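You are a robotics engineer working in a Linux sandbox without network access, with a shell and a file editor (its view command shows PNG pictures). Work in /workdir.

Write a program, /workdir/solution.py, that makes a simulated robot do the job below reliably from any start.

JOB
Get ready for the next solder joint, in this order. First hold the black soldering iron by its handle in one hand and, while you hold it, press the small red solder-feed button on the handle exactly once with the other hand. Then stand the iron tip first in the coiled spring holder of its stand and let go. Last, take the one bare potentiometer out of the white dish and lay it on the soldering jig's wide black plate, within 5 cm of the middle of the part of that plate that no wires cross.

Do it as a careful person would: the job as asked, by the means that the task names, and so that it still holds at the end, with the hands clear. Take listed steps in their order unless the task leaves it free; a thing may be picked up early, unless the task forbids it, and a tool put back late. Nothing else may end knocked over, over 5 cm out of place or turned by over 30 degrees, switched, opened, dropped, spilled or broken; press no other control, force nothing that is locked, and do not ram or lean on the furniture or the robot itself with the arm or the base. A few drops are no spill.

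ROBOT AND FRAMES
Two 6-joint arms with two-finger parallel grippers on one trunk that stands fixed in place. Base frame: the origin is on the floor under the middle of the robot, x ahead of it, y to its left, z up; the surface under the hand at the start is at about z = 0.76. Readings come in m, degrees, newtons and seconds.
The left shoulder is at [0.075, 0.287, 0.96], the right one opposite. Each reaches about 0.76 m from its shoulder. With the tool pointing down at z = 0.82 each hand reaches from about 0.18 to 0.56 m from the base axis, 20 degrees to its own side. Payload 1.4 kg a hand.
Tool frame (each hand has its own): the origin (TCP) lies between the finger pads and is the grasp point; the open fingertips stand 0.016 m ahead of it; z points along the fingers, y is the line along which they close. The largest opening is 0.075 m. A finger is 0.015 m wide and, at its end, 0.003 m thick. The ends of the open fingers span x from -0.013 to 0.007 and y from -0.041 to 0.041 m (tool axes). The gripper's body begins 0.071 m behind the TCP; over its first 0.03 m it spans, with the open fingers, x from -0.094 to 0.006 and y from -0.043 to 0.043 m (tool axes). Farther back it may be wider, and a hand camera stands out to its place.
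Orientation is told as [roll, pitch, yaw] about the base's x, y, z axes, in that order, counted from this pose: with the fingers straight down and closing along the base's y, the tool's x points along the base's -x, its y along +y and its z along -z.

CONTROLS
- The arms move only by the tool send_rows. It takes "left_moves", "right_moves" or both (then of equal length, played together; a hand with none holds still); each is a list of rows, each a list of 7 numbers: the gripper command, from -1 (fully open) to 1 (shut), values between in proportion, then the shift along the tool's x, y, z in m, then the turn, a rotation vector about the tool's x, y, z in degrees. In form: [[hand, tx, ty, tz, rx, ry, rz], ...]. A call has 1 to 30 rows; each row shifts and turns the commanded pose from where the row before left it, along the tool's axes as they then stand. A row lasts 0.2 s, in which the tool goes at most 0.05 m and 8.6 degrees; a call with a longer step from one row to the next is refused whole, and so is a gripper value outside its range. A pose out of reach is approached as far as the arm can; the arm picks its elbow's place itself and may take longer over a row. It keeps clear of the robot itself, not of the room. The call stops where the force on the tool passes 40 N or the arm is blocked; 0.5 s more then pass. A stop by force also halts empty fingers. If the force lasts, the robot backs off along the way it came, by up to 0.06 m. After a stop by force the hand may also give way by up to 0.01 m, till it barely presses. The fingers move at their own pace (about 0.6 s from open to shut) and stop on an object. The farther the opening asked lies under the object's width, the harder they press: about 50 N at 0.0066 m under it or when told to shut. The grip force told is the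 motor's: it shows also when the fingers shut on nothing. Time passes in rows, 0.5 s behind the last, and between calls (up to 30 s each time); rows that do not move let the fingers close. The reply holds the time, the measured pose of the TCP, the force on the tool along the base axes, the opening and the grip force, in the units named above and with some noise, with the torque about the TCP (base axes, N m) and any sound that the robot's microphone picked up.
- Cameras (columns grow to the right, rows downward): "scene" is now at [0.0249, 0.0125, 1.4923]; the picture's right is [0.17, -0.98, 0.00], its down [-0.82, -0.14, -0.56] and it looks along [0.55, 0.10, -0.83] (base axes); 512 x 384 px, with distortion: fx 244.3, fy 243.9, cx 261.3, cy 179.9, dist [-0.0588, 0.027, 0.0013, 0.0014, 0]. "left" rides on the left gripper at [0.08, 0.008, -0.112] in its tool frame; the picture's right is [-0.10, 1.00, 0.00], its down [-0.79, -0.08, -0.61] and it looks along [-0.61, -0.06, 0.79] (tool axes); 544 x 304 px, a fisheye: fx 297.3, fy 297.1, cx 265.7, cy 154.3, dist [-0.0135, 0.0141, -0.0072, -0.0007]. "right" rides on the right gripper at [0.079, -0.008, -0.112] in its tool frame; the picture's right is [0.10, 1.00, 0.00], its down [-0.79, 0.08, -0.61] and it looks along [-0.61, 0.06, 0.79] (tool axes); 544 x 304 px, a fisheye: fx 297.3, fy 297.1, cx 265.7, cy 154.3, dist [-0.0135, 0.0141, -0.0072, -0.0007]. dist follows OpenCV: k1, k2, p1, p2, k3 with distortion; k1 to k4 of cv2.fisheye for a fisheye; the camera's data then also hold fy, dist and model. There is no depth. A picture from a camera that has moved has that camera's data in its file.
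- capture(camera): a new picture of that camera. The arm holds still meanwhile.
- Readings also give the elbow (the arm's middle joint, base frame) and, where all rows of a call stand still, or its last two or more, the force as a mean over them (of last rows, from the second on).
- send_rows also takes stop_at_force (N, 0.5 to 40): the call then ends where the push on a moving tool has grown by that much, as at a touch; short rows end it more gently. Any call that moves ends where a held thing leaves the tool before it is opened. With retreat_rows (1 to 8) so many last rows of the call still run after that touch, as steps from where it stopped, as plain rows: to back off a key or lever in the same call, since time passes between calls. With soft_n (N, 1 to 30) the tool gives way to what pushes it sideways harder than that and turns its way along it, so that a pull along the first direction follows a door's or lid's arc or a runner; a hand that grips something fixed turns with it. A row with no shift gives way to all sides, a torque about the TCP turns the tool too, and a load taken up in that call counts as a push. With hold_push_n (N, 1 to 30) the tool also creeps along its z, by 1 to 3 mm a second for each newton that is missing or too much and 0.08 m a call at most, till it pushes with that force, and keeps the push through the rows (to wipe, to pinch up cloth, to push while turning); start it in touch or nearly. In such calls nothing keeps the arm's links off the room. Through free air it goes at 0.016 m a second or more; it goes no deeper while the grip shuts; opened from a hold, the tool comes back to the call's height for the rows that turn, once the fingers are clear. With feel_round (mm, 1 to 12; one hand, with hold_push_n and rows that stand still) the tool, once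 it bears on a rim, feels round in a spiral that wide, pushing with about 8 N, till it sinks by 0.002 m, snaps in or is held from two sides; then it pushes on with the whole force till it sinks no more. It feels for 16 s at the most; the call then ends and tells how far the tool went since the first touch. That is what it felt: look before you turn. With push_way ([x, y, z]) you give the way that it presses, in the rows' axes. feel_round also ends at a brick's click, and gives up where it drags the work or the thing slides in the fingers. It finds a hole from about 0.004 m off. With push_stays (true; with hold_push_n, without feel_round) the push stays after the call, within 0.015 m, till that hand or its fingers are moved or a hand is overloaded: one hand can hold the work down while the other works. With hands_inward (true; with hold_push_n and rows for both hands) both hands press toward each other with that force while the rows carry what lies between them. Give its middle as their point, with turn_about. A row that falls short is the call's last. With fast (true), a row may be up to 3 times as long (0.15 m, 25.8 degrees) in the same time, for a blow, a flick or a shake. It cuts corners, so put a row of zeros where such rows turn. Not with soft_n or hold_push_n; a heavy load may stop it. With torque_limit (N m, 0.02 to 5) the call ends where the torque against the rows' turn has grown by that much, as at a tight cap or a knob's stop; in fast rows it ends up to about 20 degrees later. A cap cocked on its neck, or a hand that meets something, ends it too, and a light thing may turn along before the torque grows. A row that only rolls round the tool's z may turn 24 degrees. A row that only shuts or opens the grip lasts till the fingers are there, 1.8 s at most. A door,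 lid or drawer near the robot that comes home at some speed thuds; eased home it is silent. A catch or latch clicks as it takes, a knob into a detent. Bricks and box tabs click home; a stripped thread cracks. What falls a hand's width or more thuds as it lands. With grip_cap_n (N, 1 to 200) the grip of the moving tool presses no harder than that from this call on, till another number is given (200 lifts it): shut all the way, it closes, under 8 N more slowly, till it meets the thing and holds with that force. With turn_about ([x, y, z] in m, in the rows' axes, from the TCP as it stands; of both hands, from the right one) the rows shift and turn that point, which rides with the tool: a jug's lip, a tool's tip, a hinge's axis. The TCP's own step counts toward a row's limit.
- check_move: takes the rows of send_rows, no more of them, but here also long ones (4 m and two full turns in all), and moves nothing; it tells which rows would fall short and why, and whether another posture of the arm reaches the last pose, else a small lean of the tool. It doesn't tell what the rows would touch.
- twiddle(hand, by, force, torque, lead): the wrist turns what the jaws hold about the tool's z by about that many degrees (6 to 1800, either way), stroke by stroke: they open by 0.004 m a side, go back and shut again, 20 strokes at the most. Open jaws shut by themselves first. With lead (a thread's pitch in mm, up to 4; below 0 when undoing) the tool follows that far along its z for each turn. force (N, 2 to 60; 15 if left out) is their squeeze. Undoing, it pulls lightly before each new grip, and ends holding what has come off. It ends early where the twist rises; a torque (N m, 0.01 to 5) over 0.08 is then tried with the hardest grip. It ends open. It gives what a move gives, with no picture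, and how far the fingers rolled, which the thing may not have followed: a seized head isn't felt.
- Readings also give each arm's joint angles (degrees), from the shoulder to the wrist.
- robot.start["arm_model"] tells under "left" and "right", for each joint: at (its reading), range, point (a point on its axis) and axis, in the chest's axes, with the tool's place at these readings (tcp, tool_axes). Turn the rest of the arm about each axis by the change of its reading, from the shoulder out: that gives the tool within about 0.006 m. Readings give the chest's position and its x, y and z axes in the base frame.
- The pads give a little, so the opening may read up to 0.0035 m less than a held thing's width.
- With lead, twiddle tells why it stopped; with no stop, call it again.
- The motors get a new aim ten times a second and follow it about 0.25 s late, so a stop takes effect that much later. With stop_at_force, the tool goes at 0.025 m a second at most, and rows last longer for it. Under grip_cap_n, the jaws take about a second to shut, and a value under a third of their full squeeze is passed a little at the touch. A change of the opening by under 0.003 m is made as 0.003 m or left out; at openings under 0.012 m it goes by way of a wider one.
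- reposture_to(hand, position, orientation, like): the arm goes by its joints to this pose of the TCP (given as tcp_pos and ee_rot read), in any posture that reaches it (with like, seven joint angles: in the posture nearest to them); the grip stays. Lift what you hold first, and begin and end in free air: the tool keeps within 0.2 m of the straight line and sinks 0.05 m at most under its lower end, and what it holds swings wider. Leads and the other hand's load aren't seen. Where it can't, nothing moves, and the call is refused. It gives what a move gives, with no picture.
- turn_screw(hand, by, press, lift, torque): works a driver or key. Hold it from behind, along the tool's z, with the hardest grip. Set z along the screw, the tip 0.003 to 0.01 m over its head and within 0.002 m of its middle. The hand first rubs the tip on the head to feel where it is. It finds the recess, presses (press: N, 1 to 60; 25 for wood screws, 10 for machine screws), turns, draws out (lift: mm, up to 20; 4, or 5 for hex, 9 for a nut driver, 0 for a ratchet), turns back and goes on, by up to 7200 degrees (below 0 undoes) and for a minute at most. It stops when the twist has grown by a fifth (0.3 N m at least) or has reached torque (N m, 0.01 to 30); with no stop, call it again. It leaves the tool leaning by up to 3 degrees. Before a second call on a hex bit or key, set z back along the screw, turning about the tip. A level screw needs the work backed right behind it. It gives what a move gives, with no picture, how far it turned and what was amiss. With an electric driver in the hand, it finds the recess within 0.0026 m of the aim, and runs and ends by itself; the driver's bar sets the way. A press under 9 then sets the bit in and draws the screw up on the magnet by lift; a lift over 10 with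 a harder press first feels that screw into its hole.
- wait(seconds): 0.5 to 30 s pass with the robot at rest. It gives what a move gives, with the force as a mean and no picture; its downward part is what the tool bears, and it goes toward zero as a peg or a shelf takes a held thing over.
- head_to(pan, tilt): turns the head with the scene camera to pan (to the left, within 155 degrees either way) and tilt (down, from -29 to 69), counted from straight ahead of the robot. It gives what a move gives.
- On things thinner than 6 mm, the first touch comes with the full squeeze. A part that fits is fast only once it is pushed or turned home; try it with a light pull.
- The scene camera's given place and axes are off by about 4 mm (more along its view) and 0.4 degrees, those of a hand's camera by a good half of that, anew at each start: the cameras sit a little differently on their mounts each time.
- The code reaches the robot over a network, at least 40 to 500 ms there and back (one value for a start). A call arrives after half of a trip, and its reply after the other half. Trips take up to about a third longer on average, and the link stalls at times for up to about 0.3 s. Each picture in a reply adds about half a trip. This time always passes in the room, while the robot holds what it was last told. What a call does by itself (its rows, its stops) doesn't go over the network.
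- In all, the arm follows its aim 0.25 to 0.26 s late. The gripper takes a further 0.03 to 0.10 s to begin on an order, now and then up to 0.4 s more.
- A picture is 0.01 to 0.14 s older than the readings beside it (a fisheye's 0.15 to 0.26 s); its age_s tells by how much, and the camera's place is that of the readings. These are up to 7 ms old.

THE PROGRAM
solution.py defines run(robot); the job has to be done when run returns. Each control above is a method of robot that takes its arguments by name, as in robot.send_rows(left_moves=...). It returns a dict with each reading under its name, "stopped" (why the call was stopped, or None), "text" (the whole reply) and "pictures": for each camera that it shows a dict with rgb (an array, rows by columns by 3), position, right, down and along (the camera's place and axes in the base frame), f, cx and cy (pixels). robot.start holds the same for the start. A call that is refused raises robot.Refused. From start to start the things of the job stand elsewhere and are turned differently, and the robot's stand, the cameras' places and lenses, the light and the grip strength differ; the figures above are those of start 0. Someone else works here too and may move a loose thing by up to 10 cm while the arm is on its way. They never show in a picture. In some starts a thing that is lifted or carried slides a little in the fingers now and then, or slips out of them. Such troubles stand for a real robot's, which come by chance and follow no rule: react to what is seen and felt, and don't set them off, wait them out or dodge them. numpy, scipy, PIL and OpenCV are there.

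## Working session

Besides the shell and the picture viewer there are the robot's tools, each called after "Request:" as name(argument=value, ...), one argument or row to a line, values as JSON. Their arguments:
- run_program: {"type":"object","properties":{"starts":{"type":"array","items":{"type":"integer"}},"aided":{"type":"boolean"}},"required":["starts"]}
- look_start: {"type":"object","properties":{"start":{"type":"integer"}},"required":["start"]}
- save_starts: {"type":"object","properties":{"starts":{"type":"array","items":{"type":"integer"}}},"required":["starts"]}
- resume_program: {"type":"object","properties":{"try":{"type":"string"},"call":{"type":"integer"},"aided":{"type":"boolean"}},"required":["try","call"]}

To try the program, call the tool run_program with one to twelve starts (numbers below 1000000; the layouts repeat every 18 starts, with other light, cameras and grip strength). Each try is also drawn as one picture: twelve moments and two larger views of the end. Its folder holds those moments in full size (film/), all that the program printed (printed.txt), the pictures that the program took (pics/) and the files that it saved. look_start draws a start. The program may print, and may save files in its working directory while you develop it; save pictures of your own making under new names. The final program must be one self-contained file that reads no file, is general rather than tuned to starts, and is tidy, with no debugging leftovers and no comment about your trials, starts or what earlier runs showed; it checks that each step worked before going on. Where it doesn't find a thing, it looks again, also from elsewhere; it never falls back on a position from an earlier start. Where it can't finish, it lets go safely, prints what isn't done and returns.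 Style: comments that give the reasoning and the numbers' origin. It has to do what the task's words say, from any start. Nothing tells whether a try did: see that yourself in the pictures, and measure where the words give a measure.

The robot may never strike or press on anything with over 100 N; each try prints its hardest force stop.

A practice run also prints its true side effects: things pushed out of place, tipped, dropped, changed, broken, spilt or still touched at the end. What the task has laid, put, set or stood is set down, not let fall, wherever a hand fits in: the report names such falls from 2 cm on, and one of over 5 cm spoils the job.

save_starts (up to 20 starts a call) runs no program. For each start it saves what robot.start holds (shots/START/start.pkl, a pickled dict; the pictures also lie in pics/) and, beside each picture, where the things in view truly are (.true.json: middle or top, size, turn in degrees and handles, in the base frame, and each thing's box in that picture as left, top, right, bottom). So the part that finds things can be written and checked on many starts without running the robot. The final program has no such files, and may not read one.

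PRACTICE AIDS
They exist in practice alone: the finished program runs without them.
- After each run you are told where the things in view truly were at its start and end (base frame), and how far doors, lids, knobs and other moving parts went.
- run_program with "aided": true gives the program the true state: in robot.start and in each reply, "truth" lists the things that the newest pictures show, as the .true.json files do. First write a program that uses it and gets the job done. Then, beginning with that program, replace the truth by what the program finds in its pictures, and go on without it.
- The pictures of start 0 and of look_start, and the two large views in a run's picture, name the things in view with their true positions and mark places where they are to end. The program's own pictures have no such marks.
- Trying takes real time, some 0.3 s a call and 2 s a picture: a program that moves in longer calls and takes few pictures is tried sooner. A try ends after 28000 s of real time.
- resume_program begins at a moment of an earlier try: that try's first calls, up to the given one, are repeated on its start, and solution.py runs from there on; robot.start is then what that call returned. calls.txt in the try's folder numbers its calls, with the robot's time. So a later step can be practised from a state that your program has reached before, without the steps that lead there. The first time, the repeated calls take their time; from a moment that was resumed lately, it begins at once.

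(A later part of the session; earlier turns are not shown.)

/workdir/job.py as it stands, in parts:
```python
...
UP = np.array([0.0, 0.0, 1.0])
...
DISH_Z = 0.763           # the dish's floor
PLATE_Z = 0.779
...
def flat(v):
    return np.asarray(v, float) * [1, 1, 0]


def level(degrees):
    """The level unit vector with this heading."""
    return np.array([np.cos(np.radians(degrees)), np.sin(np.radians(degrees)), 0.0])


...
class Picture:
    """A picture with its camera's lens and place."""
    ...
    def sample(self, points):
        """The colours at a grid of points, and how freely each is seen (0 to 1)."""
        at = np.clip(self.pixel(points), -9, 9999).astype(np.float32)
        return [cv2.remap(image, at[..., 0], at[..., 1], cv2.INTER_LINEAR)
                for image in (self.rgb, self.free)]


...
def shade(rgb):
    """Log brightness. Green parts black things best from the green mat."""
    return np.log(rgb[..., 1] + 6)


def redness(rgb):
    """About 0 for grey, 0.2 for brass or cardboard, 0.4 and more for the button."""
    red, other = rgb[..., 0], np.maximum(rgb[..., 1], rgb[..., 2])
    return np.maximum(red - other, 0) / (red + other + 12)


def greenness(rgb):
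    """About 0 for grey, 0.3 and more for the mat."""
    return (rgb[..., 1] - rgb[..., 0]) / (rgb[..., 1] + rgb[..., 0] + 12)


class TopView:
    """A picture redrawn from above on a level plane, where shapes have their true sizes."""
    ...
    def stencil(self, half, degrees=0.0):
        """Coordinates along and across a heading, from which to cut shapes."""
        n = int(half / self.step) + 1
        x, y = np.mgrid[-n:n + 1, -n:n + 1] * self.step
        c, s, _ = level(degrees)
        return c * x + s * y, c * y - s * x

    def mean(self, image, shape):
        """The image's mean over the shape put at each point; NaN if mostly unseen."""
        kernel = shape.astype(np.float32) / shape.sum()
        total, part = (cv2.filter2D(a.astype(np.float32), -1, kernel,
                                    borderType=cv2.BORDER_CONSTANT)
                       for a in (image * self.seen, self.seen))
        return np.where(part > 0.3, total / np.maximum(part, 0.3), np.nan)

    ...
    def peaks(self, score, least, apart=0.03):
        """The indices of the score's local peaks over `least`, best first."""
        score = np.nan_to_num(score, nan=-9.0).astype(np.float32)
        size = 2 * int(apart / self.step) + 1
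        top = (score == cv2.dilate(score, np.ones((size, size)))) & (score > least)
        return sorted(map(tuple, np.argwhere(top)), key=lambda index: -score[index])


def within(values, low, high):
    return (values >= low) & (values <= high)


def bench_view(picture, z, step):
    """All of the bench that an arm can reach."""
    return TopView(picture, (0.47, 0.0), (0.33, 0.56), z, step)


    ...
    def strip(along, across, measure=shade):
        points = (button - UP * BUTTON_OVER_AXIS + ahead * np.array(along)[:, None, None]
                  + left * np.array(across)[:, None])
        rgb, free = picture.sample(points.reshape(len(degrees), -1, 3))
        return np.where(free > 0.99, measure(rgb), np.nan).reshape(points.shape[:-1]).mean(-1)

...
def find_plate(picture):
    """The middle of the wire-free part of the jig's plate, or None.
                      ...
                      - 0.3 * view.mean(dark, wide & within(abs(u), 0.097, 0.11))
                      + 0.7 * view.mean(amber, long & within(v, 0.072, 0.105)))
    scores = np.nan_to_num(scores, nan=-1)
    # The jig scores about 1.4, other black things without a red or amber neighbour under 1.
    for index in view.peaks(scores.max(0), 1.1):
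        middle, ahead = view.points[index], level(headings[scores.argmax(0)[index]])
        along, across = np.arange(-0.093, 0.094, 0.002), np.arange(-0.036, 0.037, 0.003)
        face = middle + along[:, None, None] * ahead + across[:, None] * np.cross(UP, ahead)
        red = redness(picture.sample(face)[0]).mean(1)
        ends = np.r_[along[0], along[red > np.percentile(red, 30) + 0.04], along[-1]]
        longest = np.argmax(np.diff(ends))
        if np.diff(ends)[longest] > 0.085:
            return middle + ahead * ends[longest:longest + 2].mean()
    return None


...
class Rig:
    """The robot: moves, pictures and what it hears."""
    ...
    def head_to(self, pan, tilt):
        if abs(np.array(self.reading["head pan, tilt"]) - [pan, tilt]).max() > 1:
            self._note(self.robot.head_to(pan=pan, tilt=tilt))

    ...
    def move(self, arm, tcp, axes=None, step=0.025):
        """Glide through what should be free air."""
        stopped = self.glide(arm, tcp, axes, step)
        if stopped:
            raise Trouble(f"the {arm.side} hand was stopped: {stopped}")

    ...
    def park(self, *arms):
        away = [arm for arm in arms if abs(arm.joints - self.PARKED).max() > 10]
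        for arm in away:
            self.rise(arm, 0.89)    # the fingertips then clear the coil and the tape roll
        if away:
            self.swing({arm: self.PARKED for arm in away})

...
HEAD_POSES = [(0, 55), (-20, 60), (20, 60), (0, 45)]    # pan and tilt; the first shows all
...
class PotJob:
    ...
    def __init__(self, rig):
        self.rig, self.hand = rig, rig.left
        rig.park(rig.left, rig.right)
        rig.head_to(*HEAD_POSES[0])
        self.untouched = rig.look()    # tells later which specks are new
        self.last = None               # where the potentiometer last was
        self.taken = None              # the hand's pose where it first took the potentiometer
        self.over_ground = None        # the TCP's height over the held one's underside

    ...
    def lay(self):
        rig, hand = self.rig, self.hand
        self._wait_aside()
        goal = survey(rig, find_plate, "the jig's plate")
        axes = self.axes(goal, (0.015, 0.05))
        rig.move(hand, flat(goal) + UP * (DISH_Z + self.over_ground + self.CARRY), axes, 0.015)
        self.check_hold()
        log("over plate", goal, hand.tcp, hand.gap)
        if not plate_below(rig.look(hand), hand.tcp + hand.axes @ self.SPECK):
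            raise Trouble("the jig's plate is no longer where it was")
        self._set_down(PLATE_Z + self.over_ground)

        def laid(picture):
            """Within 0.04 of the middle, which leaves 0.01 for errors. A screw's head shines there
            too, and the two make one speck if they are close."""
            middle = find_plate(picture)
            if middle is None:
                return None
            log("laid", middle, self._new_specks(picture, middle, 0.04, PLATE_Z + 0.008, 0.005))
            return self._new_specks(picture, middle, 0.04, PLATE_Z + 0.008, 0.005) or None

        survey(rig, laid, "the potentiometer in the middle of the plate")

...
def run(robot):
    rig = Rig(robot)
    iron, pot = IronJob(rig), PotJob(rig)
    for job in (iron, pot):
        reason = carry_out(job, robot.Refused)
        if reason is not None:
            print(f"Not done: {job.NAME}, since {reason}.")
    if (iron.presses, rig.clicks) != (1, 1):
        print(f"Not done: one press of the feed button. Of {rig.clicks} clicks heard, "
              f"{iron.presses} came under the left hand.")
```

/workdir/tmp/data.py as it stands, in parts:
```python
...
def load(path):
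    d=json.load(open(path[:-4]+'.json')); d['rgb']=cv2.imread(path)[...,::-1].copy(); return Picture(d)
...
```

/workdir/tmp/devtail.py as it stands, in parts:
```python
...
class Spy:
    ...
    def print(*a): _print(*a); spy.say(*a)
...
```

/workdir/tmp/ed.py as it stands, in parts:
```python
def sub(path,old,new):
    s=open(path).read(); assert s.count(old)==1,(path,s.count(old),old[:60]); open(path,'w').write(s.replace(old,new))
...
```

```bash
cd /workdir; for d in runs/041_start*; do echo == $d; grep -E "\] S |left sees" $d/dev.txt | sed 's/^\[[^]]*\] //' | sed 's/\( -\?0\.0\)\+/ 0/' | cut -c1-150; done
```

```text
== runs/041_start102
== runs/041_start114
left sees [ 0.3528 -0.2155  0.9404] [ 0.4343 -0.8308 -0.3481]
S G1 dip 12 0 clicks 1 max 2 drop 35 0 0.1 0.3 0.6 0.7 0.7 1.4* 1.6 1.8 1.8 2.0 2.0 | right [ 0.1 -0.2 -0.1]
S G1 dip 12 1 clicks 1 max 2 drop 37 0 0.2 0.2 0.4 0.7 1.3* 1.3 1.7 2.0 2.0 2.0 | right [-0.3  0.  -0.1]
S G1 dip 12 2 clicks 1 max 2 drop 40 0 0.2 0.3 0.5 0.8 0.8 1.0 1.3* 1.9 1.9 2.0 2.0 2.0 | right [-0.2  0.1 -0.1]
S G1 dip 12 3 clicks 1 max 2 drop 34 0 0.1 -0.0 0.0 0.4 0.6 0.5 1.5* 1.6 1.6 1.8 2.0 2.0 | right [ 0.   0.  -0.1]
left sees [ 0.3505 -0.2197  0.9385] [ 0.4235 -0.8273 -0.3691]
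S G0 dip 17 0 clicks 3 max 2 drop 36 0 0.5 0.5 0.4 0.3 0.6 0.8 1.7*** 1.6 1.7 2.0 2.0 2.0 | right [-0.1  0.  -0.1]
S G0 dip 17 1 clicks 1 max 2 drop 34 0 0.2 0.3 0.6 1.4* 1.7 1.7 1.7 1.7 2.0 | right [-1.2  0.2 -0.3]
S G0 dip 17 2 clicks 4 max 2 drop 32 0 0.7 0.7 0.7 0.6 1.5**** 1.5 1.9 1.8 1.8 2.0 | right [-0.8  0.  -0.2]
S G0 dip 17 3 clicks 1 max 2 drop 33 0 0.6 0.6 0.6 1.7* 1.7 1.7 1.9 1.9 2.0 | right [-0.5  0.1 -0.1]
== runs/041_start115
left sees [ 0.444  -0.1974  0.9373] [ 0.4299 -0.8253 -0.3661]
S G0 dip 17 0 clicks 1 max 2 drop 38 0 0.4 0.3 0.3 0.4 0.5 1.1 1.2* 2.0 1.9 1.9 1.9 2.0 | right [-0.9  0.1 -0.1]
S G0 dip 17 1 clicks 1 max 2 drop 40 0 0.1 0.1 0.0 0.6 0.6 0.7 1.0 1.0 1.0 2.0* 2.0 2.0 2.0 2.0 2.0 | right [-1.4 -0.1 -0.4]
S G0 dip 17 2 clicks 1 max 2 drop 38 0 0.9 0.8 0.8 0.7 1.1 1.3* 1.3 1.9 1.9 2.0 2.0 | right [-1.1 -0.2 -0.2]
S G0 dip 17 3 clicks 1 max 2 drop 40 0 0.2 0.1 0.8 0.7 0.9 1.0 1.1 1.2 1.7* 1.8 2.0 2.0 2.0 2.0 | right [-0.9  0.  -0.5]
left sees [ 0.4467 -0.1978  0.9403] [ 0.4369 -0.8175 -0.3751]
S G1 dip 13 0 clicks 1 max 2 drop 34 0 0.5 0.5 0.5 1.4* 1.3 1.4 1.6 1.5 2.0 | right [-0.4  0.4 -0.2]
S G1 dip 13 1 clicks 1 max 2 drop 36 0 0.1 0.5 0.5 0.5 1.2* 1.2 1.2 2.0 2.0 2.0 | right [-1.4 -0.1 -0.5]
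S G1 dip 13 2 clicks 1 max 2 drop 38 0 0.1 0.1 0.1 0.5 0.7 0.6 1.3* 1.4 1.3 1.5 1.9 2.0 | right [-0.6 -0.1  0.2]
S G1 dip 13 3 clicks 1 max 2 drop 34 0 0.4 0.3 0.3 0.2 0.5 0.6 1.2* 1.3 1.3 1.2 2.0 2.0 | right [-0.6 -0.4 -0.4]
== runs/041_start120
left sees [ 0.3554 -0.2062  0.941 ] [ 0.4523 -0.8254 -0.3377]
S G0 dip 17 0 clicks 1 max 1.8 drop 31 0 0.1 0.6 0.5 1.0* 1.6 1.7 1.7 1.6 1.8 | right [0.1 0.1 0.3]
S G0 dip 17 1 clicks 1 max 2 drop 31 0 0.1 -0.0 0.0 0.0 0.2 0.9 1.5* 1.5 1.5 1.6 2.0 2.0 | right [-0.5  0.3  0.2]
S G0 dip 17 2 clicks 1 max 2 drop 35 0 0.1 0.2 0.4 1.1 1.0 1.2 1.2* 1.8 2.0 2.0 2.0 2.0 | right [-0.5 -0.2 -0.2]
S G0 dip 17 3 clicks 1 max 2 drop 31 0 0.1 0.2 0.2 0.9 1.3* 1.5 1.8 2.0 1.9 2.0 | right [-1.1 -0.1  0.1]
left sees [ 0.3562 -0.2082  0.9388] [ 0.4557 -0.8166 -0.3545]
S G1 dip 12 0 clicks 1 max 2 drop 32 0 0.4 0.4 0.4 1.3* 1.4 1.6 1.7 2.0 2.0 | right [-0.1 -0.6 -0.3]
S G1 dip 12 1 clicks 1 max 2 drop 29 0 0.2 0.3 1.2* 1.9 1.8 1.9 2.0 2.0 | right [-0.2  0.   0.3]
S G1 dip 12 2 clicks 1 max 2 drop 33 0 0.1 0.0 0.0 0.8 1.1 1.4* 1.5 1.5 1.8 2.0 2.0 | right [-0.2 -0.2 -0.2]
S G1 dip 12 3 clicks 1 max 2 drop 31 0 0.2 0.0 0.2 0.2 1.3* 0.9 1.5 1.4 1.5 2.0 | right [-0.1  0.   0. ]
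== runs/041_start132
left sees [ 0.3529 -0.2177  0.9414] [ 0.4426 -0.8303 -0.3386]
S G0 dip 17 0 clicks 1 max 2 drop 35 0 0.2 0.3 0.4 0.3 0.8 1.1 1.5* 1.8 1.7 1.9 2.0 2.0 | right [-0.3  0.6  0.2]
S G0 dip 17 1 clicks 1 max 2 drop 30 0 0.4 0.5 0.4 1.4* 1.8 1.8 1.8 2.0 2.0 | right [-0.7  0.  -0.1]
S G0 dip 17 2 clicks 1 max 2 drop 36 0 0.4 0.4 0.5 0.5 1.4* 1.5 1.5 1.9 1.8 2.0 | right [-0.2 -0.1  0.2]
S G0 dip 17 3 clicks 4 max 2 drop 35 0 0.4 0.3 0.6 0.6 1.8**** 1.7 1.7 1.6 1.7 2.0 | right [-1.4  0.2 -0.7]
left sees [ 0.3502 -0.2205  0.9389] [ 0.4374 -0.823  -0.3622]
S G1 dip 12 0 clicks 1 max 1.7 drop 32 0 0.1 0.3 0.9 1.7* 1.7 1.7 1.7 1.7 1.7 | right [-0.1 -0.1 -0.2]
S G1 dip 12 1 clicks 1 max 1.7 drop 32 0 0.1 0.1 0.4 0.4 1.2* 1.0 1.4 1.5 1.7 1.7 | right [-0.3  0.  -0.2]
S G1 dip 12 2 clicks 1 max 2 drop 33 0 0.2 0.5 0.5 0.6 0.4 1.6* 1.2 1.6 1.8 2.0 2.0 | right [-0.7 -0.4 -0.7]
S G1 dip 12 3 clicks 1 max 2 drop 37 0 0.2 0.1 0.5 0.4 0.5 0.5 1.4* 1.7 1.6 2.0 2.0 2.0 | right [-0.3 -0.1 -0.1]
== runs/041_start138
== runs/041_start150
left sees [ 0.3548 -0.2159  0.9412] [ 0.4317 -0.8322 -0.3482]
S G1 dip 12 0 clicks 1 max 2 drop 36 0 0.1 0.3 0.4 0.4 1.2* 1.2 1.4 1.6 1.6 2.0 | right [-0.1 -0.1 -0.2]
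S G1 dip 12 1 clicks 1 max 2 drop 34 0 0.3 0.3 0.4 0.4 0.6 1.3* 1.4 1.6 1.8 1.8 2.0 | right [-0.2  0.  -0.2]
S G1 dip 12 2 clicks 1 max 2 drop 38 0 0.3 0.3 0.3 0.5 0.6 1.4* 1.6 1.7 1.8 1.9 2.0 | right [-0.2  0.  -0.1]
S G1 dip 12 3 clicks 1 max 2 drop 42 0 0.3 0.5 0.5 0.7 1.5* 1.6 1.7 1.8 1.7 2.0 | right [ 0.1 -0.1 -0.2]
left sees [ 0.356  -0.2192  0.9409] [ 0.4384 -0.8211 -0.3654]
S G0 dip 17 0 clicks 1 max 2 drop 36 0 0.2 1.0 1.2* 1.2 1.5 1.9 2.0 2.0 | right [-0.4  0.3 -0.1]
S G0 dip 17 1 clicks 1 max 2 drop 33 0 0.5 1.3* 1.4 1.3 1.5 2.0 2.0 | right [-0.8  0.4 -0.3]
S G0 dip 17 2 clicks 1 max 2 drop 34 0 0.8 0.3 0.3 0.4 0.4 1.2* 1.3 1.4 1.9 2.0 2.0 | right [-0.5  0.4  0. ]
S G0 dip 17 3 clicks 1 max 2 drop 38 0 0.3 0.3 0.3 0.5 0.5 1.1 1.2* 1.5 1.9 1.9 2.0 2.0 | right [-0.5  0.3  0.1]
== runs/041_start156
== runs/041_start168
left sees [ 0.3542 -0.2171  0.9405] [ 0.4248 -0.837  -0.3449]
S G0 dip 17 0 clicks 1 max 2 drop 33 0 0.2 0.1 0.3 0.5 0.4 1.0 1.3* 1.6 1.8 1.7 2.0 2.0 | right [-0.5  0.2  0.2]
S G0 dip 17 1 clicks 1 max 2 drop 36 0 0.2 0.2 0.4 0.9 1.3* 1.6 1.7 1.7 2.0 2.0 | right [-0.6  0.2 -0.2]
S G0 dip 17 2 clicks 2 max 2 drop 31 0 0.1 0.2 0.3 0.5 1.6** 1.3 1.6 1.6 1.8 2.0 | right [-0.6  0.1  0. ]
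S G0 dip 17 3 clicks 1 max 2 drop 35 0 0.2 0.4 0.7 1.1 1.0 1.3* 1.6 1.9 2.0 2.0 2.0 | right [-0.5  0.4 -0.1]
left sees [ 0.3543 -0.221   0.9395] [ 0.4206 -0.825  -0.3773]
S G1 dip 13 0 clicks 1 max 1.9 drop 33 0 0.5 0.4 0.4 0.5 1.5* 1.3 1.5 1.8 1.7 1.9 | right [-0.1 -0.1 -0.2]
S G1 dip 13 1 clicks 1 max 1.8 drop 33 0 0.2 0.8 1.3* 1.1 1.8 1.5 1.5 1.6 | right [ 0.  -0.1 -0.2]
S G1 dip 13 2 clicks 1 max 2 drop 36 0 0.4 0.3 0.4 0.5 0.5 1.1 1.0 1.6* 1.7 1.8 1.8 2.0 2.0 | right [-0.2  0.  -0.4]
S G1 dip 13 3 clicks 1 max 1.9 drop 31 0 0.2 0.2 0.3 0.4 1.6* 1.5 1.8 1.9 1.8 1.9 | right [-0.4 -0.2 -0.2]
== runs/041_start84
left sees [ 0.357  -0.2082  0.9402] [ 0.4408 -0.8277 -0.3472]
S G1 dip 12 0 clicks 1 max 2 drop 30 0 0.1 0.2 0.4 1.5* 1.4 1.7 2.0 1.9 2.0 | right [-0.4 -0.3 -0.3]
S G1 dip 12 1 clicks 1 max 2 drop 29 0 0.4 0.1 0.3 0.4 1.3* 1.6 1.6 1.6 2.0 2.0 | right [-1.1 -0.4 -0.1]
S G1 dip 12 2 clicks 1 max 2 drop 30 0 0.1 0.1 0.5 0.5 0.9 1.3* 1.7 2.0 1.9 2.0 2.0 | right [-0.3 -0.5 -0.3]
S G1 dip 12 3 clicks 1 max 2 drop 28 0 0.1 0.1 0.1 0.2 1.2* 1.6 1.6 1.8 2.0 2.0 | right [-0.4 -0.3 -0.3]
left sees [ 0.3557 -0.2089  0.939 ] [ 0.4512 -0.8148 -0.364 ]
S G0 dip 17 0 clicks 1 max 2 drop 30 0 0.1 0.2 0.3 0.8 1.5* 1.9 1.9 2.0 2.0 2.0 | right [-0.2  0.   0. ]
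S G0 dip 17 1 clicks 1 max 2 drop 27 0 0.1 0.4 0.3 0.4 0.6 1.5* 1.6 1.8 2.0 2.0 2.0 | right [-0.9 -0.1  0. ]
S G0 dip 17 2 clicks 1 max 2 drop 29 0 0.1 0.1 0.2 1.0 1.6* 1.7 1.8 2.0 2.0 2.0 | right [-0.9 -0.1 -0.4]
S G0 dip 17 3 clicks 1 max 2 drop 35 0 0.2 0.1 0.2 0.2 1.0 1.0 1.2* 1.4 1.6 2.0 2.0 2.0 | right [-0.7  0.1 -0.6]
== runs/041_start96
left sees [ 0.3524 -0.2179  0.9432] [ 0.435  -0.8351 -0.337 ]
S G0 dip 17 0 clicks 1 max 2 drop 36 0 0.6 0.4 0.6 0.7 0.9 0.8 1.2* 1.6 1.9 1.2 1.7 2.0 | right [-0.7  0.8 -0.4]
S G0 dip 17 1 clicks 4 max 1.9 drop 36 0 1.0 0.9 0.9 0.8 0.7 1.7**** 1.5 1.6 1.7 1.9 1.8 | right [-0.9 -0.2 -0.2]
S G0 dip 17 2 clicks 1 max 2 drop 40 0 0.2 0.1 0.3 0.4 0.6 0.7 0.9 0.9 1.5* 1.8 2.0 2.0 2.0 2.0 | right [-1.   0.7 -0.5]
S G0 dip 17 3 clicks 1 max 2 drop 38 0 0.3 0.4 0.5 0.4 1.1 1.5* 1.7 1.7 1.7 2.0 2.0 | right [-0.5  0.2 -0.1]
left sees [ 0.3527 -0.2213  0.9403] [ 0.4345 -0.8257 -0.3598]
S G1 dip 12 0 clicks 1 max 1.9 drop 36 0 0.1 0.1 0.2 0.0 0.0 1.2* 1.5 1.5 1.6 1.8 1.9 | right [0.1 0.  0. ]
S G1 dip 12 1 clicks 1 max 1.9 drop 33 0 0.1 0.2 0.4 0.4 1.4* 1.2 1.8 1.7 1.9 1.8 | right [-0.6 -0.2 -0.5]
S G1 dip 12 2 clicks 1 max 2 drop 33 0 0.3 0.2 0.2 0.5 0.7 1.5* 1.9 2.0 1.8 2.0 1.9 | right [ 0.3 -0.4  0.2]
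S G1 dip 12 3 clicks 1 max 2 drop 35 0 0.1 0.1 0.4 0.6 1.3* 1.7 1.9 2.0 1.9 2.0 | right [-0.1  0.  -0.1]
== runs/041_start97
left sees [ 0.4414 -0.1971  0.9331] [ 0.4398 -0.8202 -0.3658]
S G0 dip 17 0 clicks 1 max 2 drop 27 0 0.4 0.6 0.7 1.3* 1.4 1.5 1.4 2.0 2.0 | right [-0.5 -0.1  0.2]
S G0 dip 17 1 clicks 1 max 2 drop 29 0 0.1 0.1 0.5 0.5 0.5 1.3* 1.3 1.5 1.5 2.0 2.0 | right [-0.9 -0.6  0. ]
S G0 dip 17 2 clicks 1 max 2 drop 33 0 0.1 0.1 0.3 0.3 0.5 1.1 1.4* 1.3 1.4 2.0 2.0 2.0 | right [-1.1 -0.2 -0.1]
S G0 dip 17 3 clicks 1 max 2 drop 30 0 0.5 0.7 0.6 1.2* 1.3 1.3 1.5 1.8 2.0 | right [-0.2  0.2  0. ]
left sees [ 0.4422 -0.198   0.9353] [ 0.4308 -0.812  -0.3936]
S G1 dip 14 0 clicks 1 max 2 drop 29 0 0.8 0.8 0.9 1.4* 1.4 1.6 1.7 2.0 2.0 | right [-0.5 -0.1 -0.3]
S G1 dip 14 1 clicks 1 max 2 drop 29 0 0.1 0.8 0.8 0.8 1.3* 1.5 1.5 1.5 2.0 2.0 | right [-0.8  0.  -0.4]
S G1 dip 14 2 clicks 1 max 2 drop 30 0 0.1 0.1 0.0 0.6 0.6 0.6 1.4* 1.4 1.5 2.0 2.0 1.9 | right [-0.8 -0.1 -0.1]
S G1 dip 14 3 clicks 1 max 2 drop 31 0 0.1 0.1 0.6 0.6 0.7 1.5* 1.6 1.6 2.0 2.0 1.9 | right [-0.4 -0.2  0. ]
```

```bash
cd /workdir; ls runs/042_start91; for r in 040 042; do for d in runs/${r}_start*; do s=${d##*start}; echo "$r $s L$((s%18)) $(grep -E 'over plate|laid|lowered' $d/dev.txt | tail -5 | grep -E 'over plate|laid' | sed 's/^\[[^]]*\] //; s/array//g' | tr '\n' ' ' | cut -c1-220)"; done; done
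```

```text
calls.txt
dev.txt
film
film.png
log.pkl
pics
printed.txt
solution.py
040 78 L6 over plate [0.3393 0.     0.779 ] [0.3442 0.0006 0.8259] 0.0139 laid [ 0.3403 -0.0001  0.779 ] [([0.3441, 0.0149, 0.787 ])] 
040 79 L7 over plate [0.4382 0.0997 0.779 ] [0.4405 0.1036 0.8233] 0.0141 laid [0.4382 0.0997 0.779 ] [([0.4349, 0.1116, 0.787 ])] 
040 80 L8 over plate [ 0.38  -0.004  0.779] [ 0.3831 -0.0057  0.8268] 0.014 laid [ 0.38  -0.004  0.779] [([ 0.3867, -0.0257,  0.787 ])] 
040 81 L9 over plate [0.3923 0.0519 0.779 ] [0.3944 0.0529 0.8218] 0.014 laid [0.39  0.048 0.779] [([0.4068, 0.0452, 0.787 ])] 
040 82 L10 over plate [0.3422 0.0466 0.779 ] [0.3473 0.0468 0.823 ] 0.014 laid [0.3422 0.0466 0.779 ] [([0.3435, 0.0278, 0.787 ])] 
040 83 L11 over plate [0.3383 0.1482 0.779 ] [0.3418 0.1481 0.8176] 0.0145 laid [0.337 0.144 0.779] [([0.3487, 0.1455, 0.787 ])] 
040 84 L12 over plate [0.335 0.096 0.779] [0.3399 0.0945 0.821 ] 0.0141 laid [0.333 0.096 0.779] [([0.3268, 0.1   , 0.787 ])] 
040 85 L13 over plate [0.288 0.044 0.779] [0.2898 0.0446 0.8229] 0.0136 laid [0.288 0.044 0.779] [([0.2866, 0.0159, 0.787 ])] 
040 86 L14 over plate [0.4323 0.0959 0.779 ] [0.4368 0.0968 0.8244] 0.014 laid [0.429 0.092 0.779] [([0.4321, 0.0833, 0.787 ])] 
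040 87 L15 over plate [0.3883 0.0999 0.779 ] [0.3903 0.1025 0.8133] 0.0141 laid [0.3883 0.0999 0.779 ] [([0.4027, 0.0713, 0.787 ])] 
040 88 L16 over plate [0.449 0.096 0.779] [0.4542 0.0984 0.829 ] 0.0139 laid [0.446 0.096 0.779] [([0.4666, 0.0973, 0.787 ]), ([0.4664, 0.0736, 0.787 ])] 
040 89 L17 over plate [ 0.331 -0.004  0.779] [ 0.3387 -0.0049  0.8228] 0.014 laid [ 0.331 -0.004  0.779] [([ 0.3375, -0.0201,  0.787 ])] 
042 102 L12 over plate [0.341 0.1   0.779] [0.3442 0.1016 0.8205] 0.0146 laid [0.341 0.1   0.779] [([0.3333, 0.1138, 0.787 ])] 
042 138 L12 over plate [0.346 0.096 0.779] [0.3483 0.097  0.8215] 0.0148 laid [0.346 0.096 0.779] [([0.3417, 0.0979, 0.787 ])] 
042 156 L12 over plate [0.3422 0.0957 0.779 ] [0.3443 0.0964 0.8214] 0.0144 laid [0.3422 0.0957 0.779 ] [([0.33 , 0.097, 0.787])] 
042 168 L6 over plate [ 0.343 -0.004  0.779] [ 0.3473 -0.0062  0.8276] 0.014 laid [ 0.344 -0.004  0.779] [([0.3649, 0.0002, 0.787 ])] 
042 174 L12 over plate [0.3433 0.104  0.779 ] [0.3459 0.1037 0.8217] 0.014 laid [0.341 0.1   0.779] [([0.3364, 0.1115, 0.787 ])] 
042 192 L12 over plate [0.333 0.108 0.779] [0.3356 0.1074 0.821 ] 0.0139 laid [0.334 0.104 0.779] [([0.3255, 0.1196, 0.787 ])] 
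042 90 L0 over plate [0.382 0.104 0.779] [0.3851 0.1029 0.8193] 0.014 laid [0.383 0.104 0.779] [([0.3905, 0.1026, 0.787 ])] 
042 91 L1 over plate [ 0.3022 -0.0054  0.779 ] [ 0.306  -0.007   0.8236] 0.014 laid [ 0.3   -0.008  0.779] [([ 0.3167, -0.0252,  0.787 ])] 
042 92 L2 over plate [0.337 0.    0.779] [0.3414 0.0014 0.8264] 0.0143 laid [0.3393 0.004  0.779 ] [([ 0.3496, -0.0109,  0.787 ])] 
042 93 L3 over plate [0.386 0.048 0.779] [0.3847 0.0484 0.819 ] 0.0139 laid [0.384 0.048 0.779] [([0.3923, 0.0503, 0.787 ])] 
042 94 L4 over plate [0.436 0.048 0.779] [0.4401 0.0494 0.8247] 0.0132 laid [0.436 0.048 0.779] [([0.45 , 0.022, 0.787])] 
042 95 L5 over plate [0.4852 0.0478 0.779 ] [0.491  0.0499 0.8378] 0.0146 laid [0.4852 0.0478 0.779 ] [([0.5031, 0.0264, 0.787 ])] 
```

```bash
cd /workdir; cat > tmp/potoff.py <<'E'
import re,glob,numpy as np
rows=[]
num=r'-?\d+\.?\d*(?:e-?\d+)?'
for d in sorted(glob.glob('runs/03[68]_start*')+glob.glob('runs/04[02]_start*')):
    t=open(d+'/dev.txt').read().splitlines()
    hp=[l for l in t if '] head pot' in l]; sp=[l for l in t if '] specks' in l]; op=[l for l in t if '] over plate' in l]; la=[l for l in t if '] laid' in l]
    if not(hp and sp and op and la) or len(hp)>1: continue
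    f=lambda l:[float(x) for x in re.findall(num,l.split('] ',1)[1])]
    h,s,o,l=f(hp[-1]),f(sp[-1]),f(op[-1]),f(la[-1])
    if len(l)<6: continue
    e1=np.array(h[:2])-s[:2]; e2=np.array(l[3:5])-o[:2]
    st=int(d.split('start')[1]); rows.append((st%18,*e1*1000,*e2*1000,st))
rows=np.array(sorted(rows)); np.set_printoptions(precision=0,suppress=True); print(rows)
print('rms plain',np.sqrt((rows[:,3:5]**2).mean(0)),'max',np.hypot(*rows[:,3:5].T).max())
for g in (0.5,0.75,1):
    r=rows[:,3:5]-g*rows[:,1:3]; print(g,'mean',r.mean(0),'std',r.std(0),'max',np.hypot(*r.T).max(),np.hypot(*(r-r.mean(0)).T).max())
E
python3 tmp/potoff.py
```

```text
[[  0. -13.  -4.   9.  -1.  90.]
 [  0.  -5.  -3.   9.   1.  72.]
 [  0.   2.  -7.  11.  -6.  54.]
 [  1.   0.  -6.  11. -10.  73.]
 [  1.   2.  -9.  12. -15.  55.]
 [  1.   4.  -7.  14. -20.  91.]
 [  2.  -3. -14.   3. -16.  74.]
 [  2.  -1.  -0.  16. -26.  56.]
 [  2.  -1.  -6.  13. -11.  92.]
 [  3.  -8.   8.   6.   2.  93.]
 [  3.  -4.   1.  12.   3.  57.]
 [  3.  -1.   0.  18.   1.  75.]
 [  4. -11. -19.   1. -28.  58.]
 [  4.  -3. -14.  -0. -32.  76.]
 [  4.  -2. -12.  14. -26.  94.]
 [  5. -10.  -5.  18. -21.  95.]
 [  5.  -7.  -4.  17.  -2.  59.]
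 [  5.  -2.   7.  16.   5.  77.]
 [  6.  -5.   7.   5.  15.  78.]
 [  6.  -2.   6.  19.   9.  60.]
 [  6.   8.  -0.  22.   4. 168.]
 [  7. -11.   7.  -3.  12.  79.]
 [  7.  -7.  -2.   7.   9.  61.]
 [  8.  -9.  -5.   7. -22.  80.]
 [  8.  -4.  -5.   1. -12.  62.]
 [  9.   3.   9.  13.   2.  63.]
 [  9.   8.  -2.  15.  -7.  81.]
 [ 10.  -9.  -8.   1. -19.  82.]
 [ 10.   3.  -8.   7. -13.  64.]
 [ 11.  -7. -13.  11.   0.  65.]
 [ 11.  -6.  -2.  10.  -3.  83.]
 [ 12.  -9.  18.  -8.  12. 192.]
 [ 12.  -7.  -4. -12.   1. 156.]
 [ 12.  -7.   1.  -4.   2. 138.]
 [ 12.  -6.   7.  -8.  14. 102.]
 [ 12.  -5.   5.  -8.   4.  84.]
 [ 12.  -4.   2.   2.   5.  66.]
 [ 12.   1.   8.  -7.   8. 174.]
 [ 13.  -6.  12. -11.  -7.  67.]
 [ 13.   1. -13.  -1. -28.  85.]
 [ 14. -11.  -5.  -0. -13.  86.]
 [ 14.  -8.  -4.   6.  -5.  68.]
 [ 15.   0.  -3.  14. -29.  87.]
 [ 15.   3.  -7.   9. -25.  69.]
 [ 16.   2.   3.   8.   2.  70.]
 [ 16.   3.  -2.  18.   1.  88.]
 [ 17. -10.  -4.   7. -16.  89.]
 [ 17.   4.  -1.  13.  -4.  71.]]
rms plain [11. 14.] max 32.020618357552074
0.5 mean [ 9. -5.] std [ 8. 10.] max 30.842341026582265 22.39479435574509
0.75 mean [ 9. -5.] std [8. 9.] max 30.96857277951308 22.328683683042332
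1 mean [10. -4.] std [8. 9.] max 32.43532025431533 22.539134562035766
```

```bash
cd /workdir; cat > tmp/plt.py <<'E'
import pickle,sys,numpy as np,cv2
sys.path.insert(0,'.')
import job as J
J.log=lambda *a:None
out=[]
for s in (91,138,90,94):
    L=pickle.load(open(f'runs/042_start{s}/log.pkl','rb'))
    sc=[e for e in L if e['cam']=='scene']
    p=J.Picture(sc[-1]['pic']); m=J.find_plate(p)
    true=np.array([round((m[0]-0.009-0.38)/0.05)*0.05+0.38, round((m[1]-0.095)/0.05)*0.05+0.095])
    v=J.TopView(p,true,(0.16,0.12),J.PLATE_Z,0.0006)
    im=np.clip(v.rgb/np.percentile(v.rgb,97),0,1)**0.6*255
    im=np.ascontiguousarray(im.astype(np.uint8))
    def px(q): return (int((q[1]-v.points[0,0,1])/0.0006),int((q[0]-v.points[0,0,0])/0.0006))
    cv2.circle(im,px(m),4,(255,255,0),1); cv2.circle(im,px(true),83,(0,255,255),1); cv2.circle(im,px(true),3,(0,255,255),-1)
    out.append(im[::-1,::-1]); print(s,m,true)
cv2.imwrite('tmp/plt.png',np.hstack(out)[...,::-1])
E
python3 tmp/plt.py
```

```text
91 [ 0.3   -0.008  0.779] [ 0.28  -0.005]
138 [0.346 0.096 0.779] [0.33  0.095]
90 [0.383 0.104 0.779] [0.38  0.095]
94 [0.436 0.048 0.779] [0.43  0.045]
```

View /workdir/tmp/plt.png

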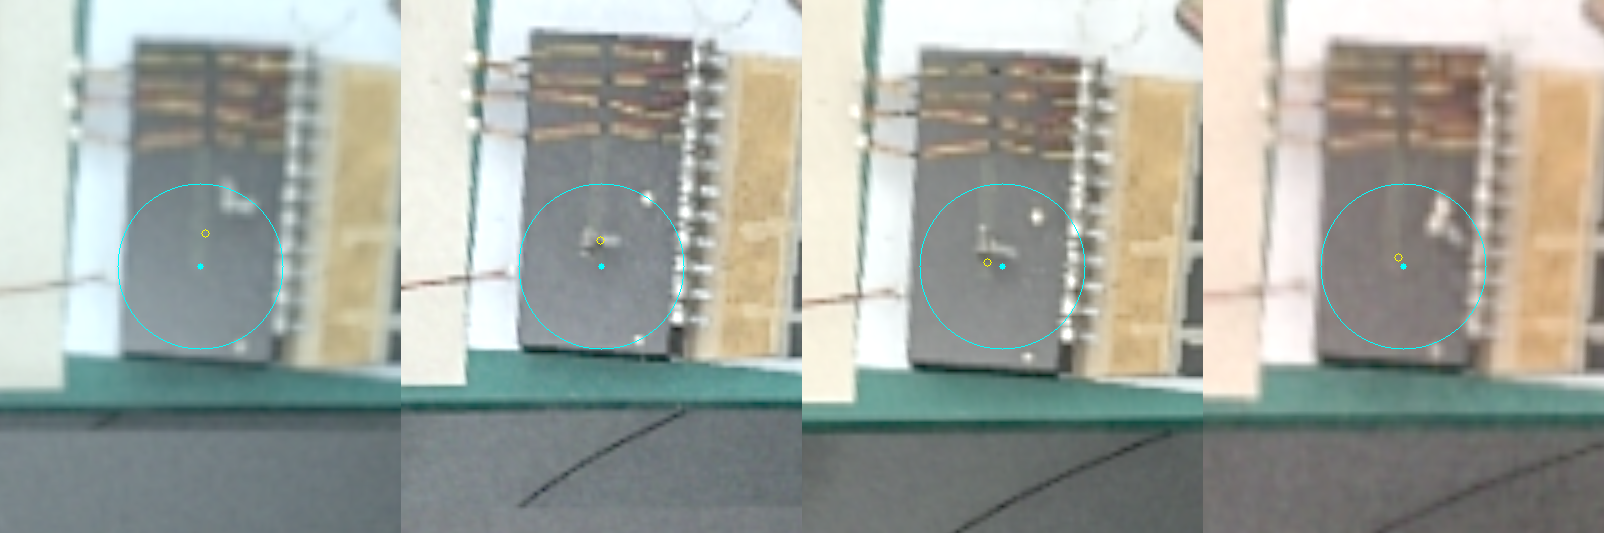

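```bash
cd /workdir; ls runs/*/log.pkl | wc -l; ls runs/*/log.pkl | sed 's/_start.*//' | uniq -c; ls shots | wc -l; nproc
cat > tmp/plt2.py <<'E'
import pickle,sys,glob,numpy as np,cv2
sys.path.insert(0,'.')
import job as J
from job import *
J.log=lambda *a:None
from multiprocessing import Pool
def stage(picture):
    view = bench_view(picture, PLATE_Z, 0.004)
    brightness = shade(view.rgb)
    dark = (brightness < np.percentile(brightness, 95) - 0.55) & (greenness(view.rgb) < 0.15)
    amber = np.clip((view.rgb[..., 0] - view.rgb[..., 2]) / (view.rgb.sum(-1) + 18) / 0.2, 0, 1)
    headings, scores = np.arange(0, 360, 7.5), []
    for degrees in headings:
        u, v = view.stencil(0.15, degrees)
        long, wide = abs(u) < 0.09, abs(v) < 0.044
        scores.append(view.mean(dark, long & wide)
                      - 0.5 * view.mean(dark, long & within(abs(v), 0.048, 0.06))
                      - 0.3 * view.mean(dark, wide & within(abs(u), 0.097, 0.11))
                      + 0.7 * view.mean(amber, long & within(v, 0.072, 0.105)))
    scores = np.nan_to_num(scores, nan=-1)
    for index in view.peaks(scores.max(0), 1.1):
        middle, ahead = view.points[index], level(headings[scores.argmax(0)[index]])
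        along, across = np.arange(-0.093, 0.094, 0.002), np.arange(-0.036, 0.037, 0.003)
        face = middle + along[:, None, None] * ahead + across[:, None] * np.cross(UP, ahead)
        return middle,ahead,picture.sample(face)[0]
def one(f):
    try: L=pickle.load(open(f,'rb'))
    except Exception: return []
    sc=[e for e in L if e['cam']=='scene']
    out=[]
    for e in (sc[0],sc[-2],sc[-1]) if len(sc)>2 else sc[:1]:
        r=stage(Picture(e['pic']))
        if r: out.append((f,*r))
    return out
if __name__=='__main__':
    fs=sorted(glob.glob('runs/0[34]*/log.pkl'))
    with Pool(4) as p: R=sum(p.map(one,fs),[])
    pickle.dump(R,open('tmp/plates.pkl','wb')); print(len(R))
E
timeout 500 python3 tmp/plt2.py
```

```text
177
      1 runs/003
      1 runs/004
      1 runs/005
      1 runs/006
      1 runs/007
     12 runs/008
      2 runs/009
      1 runs/010
      1 runs/011
      1 runs/012
      1 runs/013
      1 runs/014
      1 runs/015
      2 runs/016
      3 runs/017
     11 runs/018
      1 runs/020
      6 runs/021
     12 runs/022
      1 runs/023
      1 runs/024
     11 runs/027
      1 runs/029
      1 runs/030
      1 runs/031
      1 runs/032
     11 runs/033
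     12 runs/034
      1 runs/035
     11 runs/036
      8 runs/037
     11 runs/038
     11 runs/039
     11 runs/040
     12 runs/041
     12 runs/042
18
2
277
```

```bash
cd /workdir; cat > tmp/plt3.py <<'E'
import pickle,sys,numpy as np,cv2
sys.path.insert(0,'.')
from job import *
R=pickle.load(open('tmp/plates.pkl','rb'))
along=np.arange(-0.093, 0.094, 0.002)
lay={}
def est(m,a,rgb,f):
    ends=np.r_[along[0],along[f(rgb)],along[-1]]; k=np.argmax(np.diff(ends))
    return m+a*ends[k:k+2].mean(),np.diff(ends)[k]
def old(rgb):
    red=redness(rgb).mean(1); return red>np.percentile(red,30)+0.04
def warm(t):
    def f(rgb):
        w=np.log((rgb[...,0]+6)/(rgb[...,2]+6)).mean(1); return w>np.percentile(w,30)+t
    return f
def warmmed(t):
    def f(rgb):
        w=np.median(np.log((rgb[...,0]+6)/(rgb[...,2]+6)),1); return w>np.percentile(w,30)+t
    return f
for name,f in [('old',old)]+[(f'warm{t}',warm(t)) for t in (.06,.08,.1,.12,.15)]+[(f'med{t}',warmmed(t)) for t in (.06,.08,.1,.12)]:
    E=[];Ls=[]
    for fn,m,a,rgb in R:
        c=m[:2]+[-0.035,0]
        true=np.array([round((c[0]-0.38)/0.05)*0.05+0.38, round((c[1]-0.095)/0.05)*0.05+0.095])
        g,l=est(m,a,rgb,f); E.append((g[:2]-true)*1000); Ls.append(l)
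    E=np.array(E); Ls=np.array(Ls)
    print(name,'mean',E.mean(0).round(1),'std',E.std(0).round(1),'x',np.percentile(E[:,0],[0,2,50,98,100]).round(0),'len',np.percentile(Ls,[0,2,50,98,100]).round(3))
E
python3 tmp/plt3.py
```

```text
old mean [8.5 3.2] std [8.5 7.3] x [-4. -4.  8. 21. 89.] len [0.06  0.122 0.128 0.134 0.146]
warm0.06 mean [4.8 3.4] std [4.9 7.3] x [-10.  -6.   4.  14.  18.] len [0.06  0.116 0.122 0.126 0.126]
warm0.08 mean [5.2 3.4] std [4.9 7.3] x [-9. -6.  5. 14. 19.] len [0.06  0.117 0.122 0.126 0.128]
warm0.1 mean [5.6 3.4] std [4.9 7.3] x [-8. -5.  5. 15. 19.] len [0.06  0.118 0.124 0.128 0.128]
warm0.12 mean [6.  3.4] std [4.9 7.2] x [-7. -5.  6. 15. 19.] len [0.062 0.119 0.124 0.128 0.128]
warm0.15 mean [6.4 3.3] std [4.9 7.2] x [-6. -5.  6. 16. 21.] len [0.062 0.12  0.124 0.128 0.13 ]
med0.06 mean [5.3 3.4] std [4.9 7.1] x [-8. -6.  5. 15. 19.] len [0.054 0.118 0.122 0.126 0.126]
med0.08 mean [5.8 3.3] std [4.9 7.1] x [-7. -6.  5. 15. 20.] len [0.054 0.118 0.124 0.128 0.128]
med0.1 mean [6.1 3.3] std [4.8 7.1] x [-6. -5.  6. 15. 20.] len [0.054 0.12  0.124 0.128 0.128]
med0.12 mean [6.4 3.3] std [4.9 7.1] x [-5. -5.  6. 16. 21.] len [0.056 0.12  0.124 0.128 0.128]
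```

```bash
cd /workdir; cp -r src tmp/old/src_042; cat tmp/ed.py
cat > tmp/e13a.py <<'E'
import sys; sys.path.insert(0,'tmp')
from ed import *
sub(B,'''        red = redness(picture.sample(face)[0]).mean(1)
        ends = np.r_[along[0], along[red > np.percentile(red, 30) + 0.04], along[-1]]
        longest = np.argmax(np.diff(ends))
        if np.diff(ends)[longest] > 0.085:
''','''        # A red or yellow wire raises the ratio of red to blue, whatever the light's cast.
        rgb = picture.sample(face)[0] + 6
        warm = np.log(rgb[..., 0] / rgb[..., 2]).mean(1)
        ends = np.r_[along[0], along[warm > np.percentile(warm, 30) + 0.08], along[-1]]
        longest = np.argmax(np.diff(ends))
        if np.diff(ends)[longest] > 0.085:    # 0.12 of the plate's length are free
''')
sub(D,'''        rig.move(hand, flat(goal) + UP * (DISH_Z + self.over_ground + self.CARRY), axes, 0.015)
''','''        height = DISH_Z + self.over_ground + self.CARRY
        rig.move(hand, flat(goal - axes @ self.SPECK) + UP * height, axes, 0.015)
''')
sub(D,'''        rig.park(rig.left, rig.right)
        rig.head_to(*HEAD_POSES[0])
''','''        rig.head_to(*HEAD_POSES[0])
''')
sub(D,'''    rig = Rig(robot)
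    iron, pot''','''    rig = Rig(robot)
    with contextlib.suppress(Trouble, robot.Refused):    # each job parks again and reports it
        rig.park(rig.left, rig.right)
    iron, pot''')
E
python3 tmp/e13a.py
cat > tmp/strip.py <<'E'
import re,glob,ast
t=''.join(open(f).read() for f in sorted(glob.glob('/workdir/src/[a-z]_*.py')))
t=''.join(l for l in t.splitlines(True) if not re.match(r'\s*(log\(|self\.rig\.debug\(|sight_iron\.debug)',l))
open('/workdir/final.py','w').write(t)
tree=ast.parse(t)
for i,l in enumerate(t.splitlines(),1):
    if len(l)>100: print('long',i,len(l),l.strip()[:70])
    if l!=l.rstrip(): print('trail',i)
for f in ast.walk(tree):
    if isinstance(f,ast.FunctionDef):
        st={n.id for n in ast.walk(f) if isinstance(n,ast.Name) and isinstance(n.ctx,ast.Store)}|{a.arg for a in f.args.args}
        ld={n.id for n in ast.walk(f) if isinstance(n,ast.Name) and isinstance(n.ctx,ast.Load)}
        if st-ld-{'_','self'}: print('unused',f.name,st-ld-{'_','self'})
names=[n.name for n in ast.walk(tree) if isinstance(n,(ast.FunctionDef,ast.ClassDef))]+[x.id for n in tree.body if isinstance(n,ast.Assign) for x in n.targets if isinstance(x,ast.Name)]
for n in set(names):
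    if len(re.findall(r'\b'+n+r'\b',t))<2: print('once',n)
import builtins
defined={n.id for n in ast.walk(tree) if isinstance(n,ast.Name) and isinstance(n.ctx,ast.Store)}|set(names)|{a.arg for n in ast.walk(tree) if isinstance(n,ast.arguments) for a in n.args+n.kwonlyargs+[x for x in (n.vararg,n.kwarg) if x]}|{'np','cv2','copy','contextlib','Rotation','trouble'}|set(dir(builtins))
print('undefined',{n.id for n in ast.walk(tree) if isinstance(n,ast.Name)}-defined, len(t.splitlines()),'lines')
E
python3 tmp/strip.py
```

```text
def sub(path,old,new):
    s=open(path).read(); assert s.count(old)==1,(path,s.count(old),old[:60]); open(path,'w').write(s.replace(old,new))
def between(path,a,b,new):
    s=open(path).read(); i=s.index(a); j=s.index(b,i) if b else len(s); open(path,'w').write(s[:i]+new+s[j:])
A,B,C,D=['/workdir/src/'+n for n in ('a_geom.py','b_vision.py','c_motion.py','d_job.py')]
long 251 102 + 0.2 * vote(strip([0.023, 0.025, 0.040, 0.044, 0.048], [-0.002, 0.002
long 289 102 """The weighing dish: a pale, even floor in a rim of 0.148 by 0.105. (
long 333 104 place = view.middle(edges * (np.linalg.norm(view.points - view.points[
long 529 103 return turn @ self.rest[0] + shift, turn @ self.rest[1], np.array(poin
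long 659 102 here + s * (tcp - here), now @ Rotation.from_rotvec(s * turn, degrees=
long 824 102 """A point on the line of sight to the mouth, at most `slack` degrees 
long 829 102 if seen is not None and unit(seen - picture.place) @ expected > np.cos
long 1132 102 goal = hand.tcp + hand.axes @ tip - astray(offset) - lean * height + U
long 1240 103 """The specks that the head sees round a place, `apart` from those tha
long 1301 103 for clear, step, slack in ((0.045, 0.008, 0.01), (0.028, 0.004, 0.005)
unused held_iron {'heights'}
unused iron_stands {'lean', 'height'}
once at_height
undefined set() 1409 lines
```

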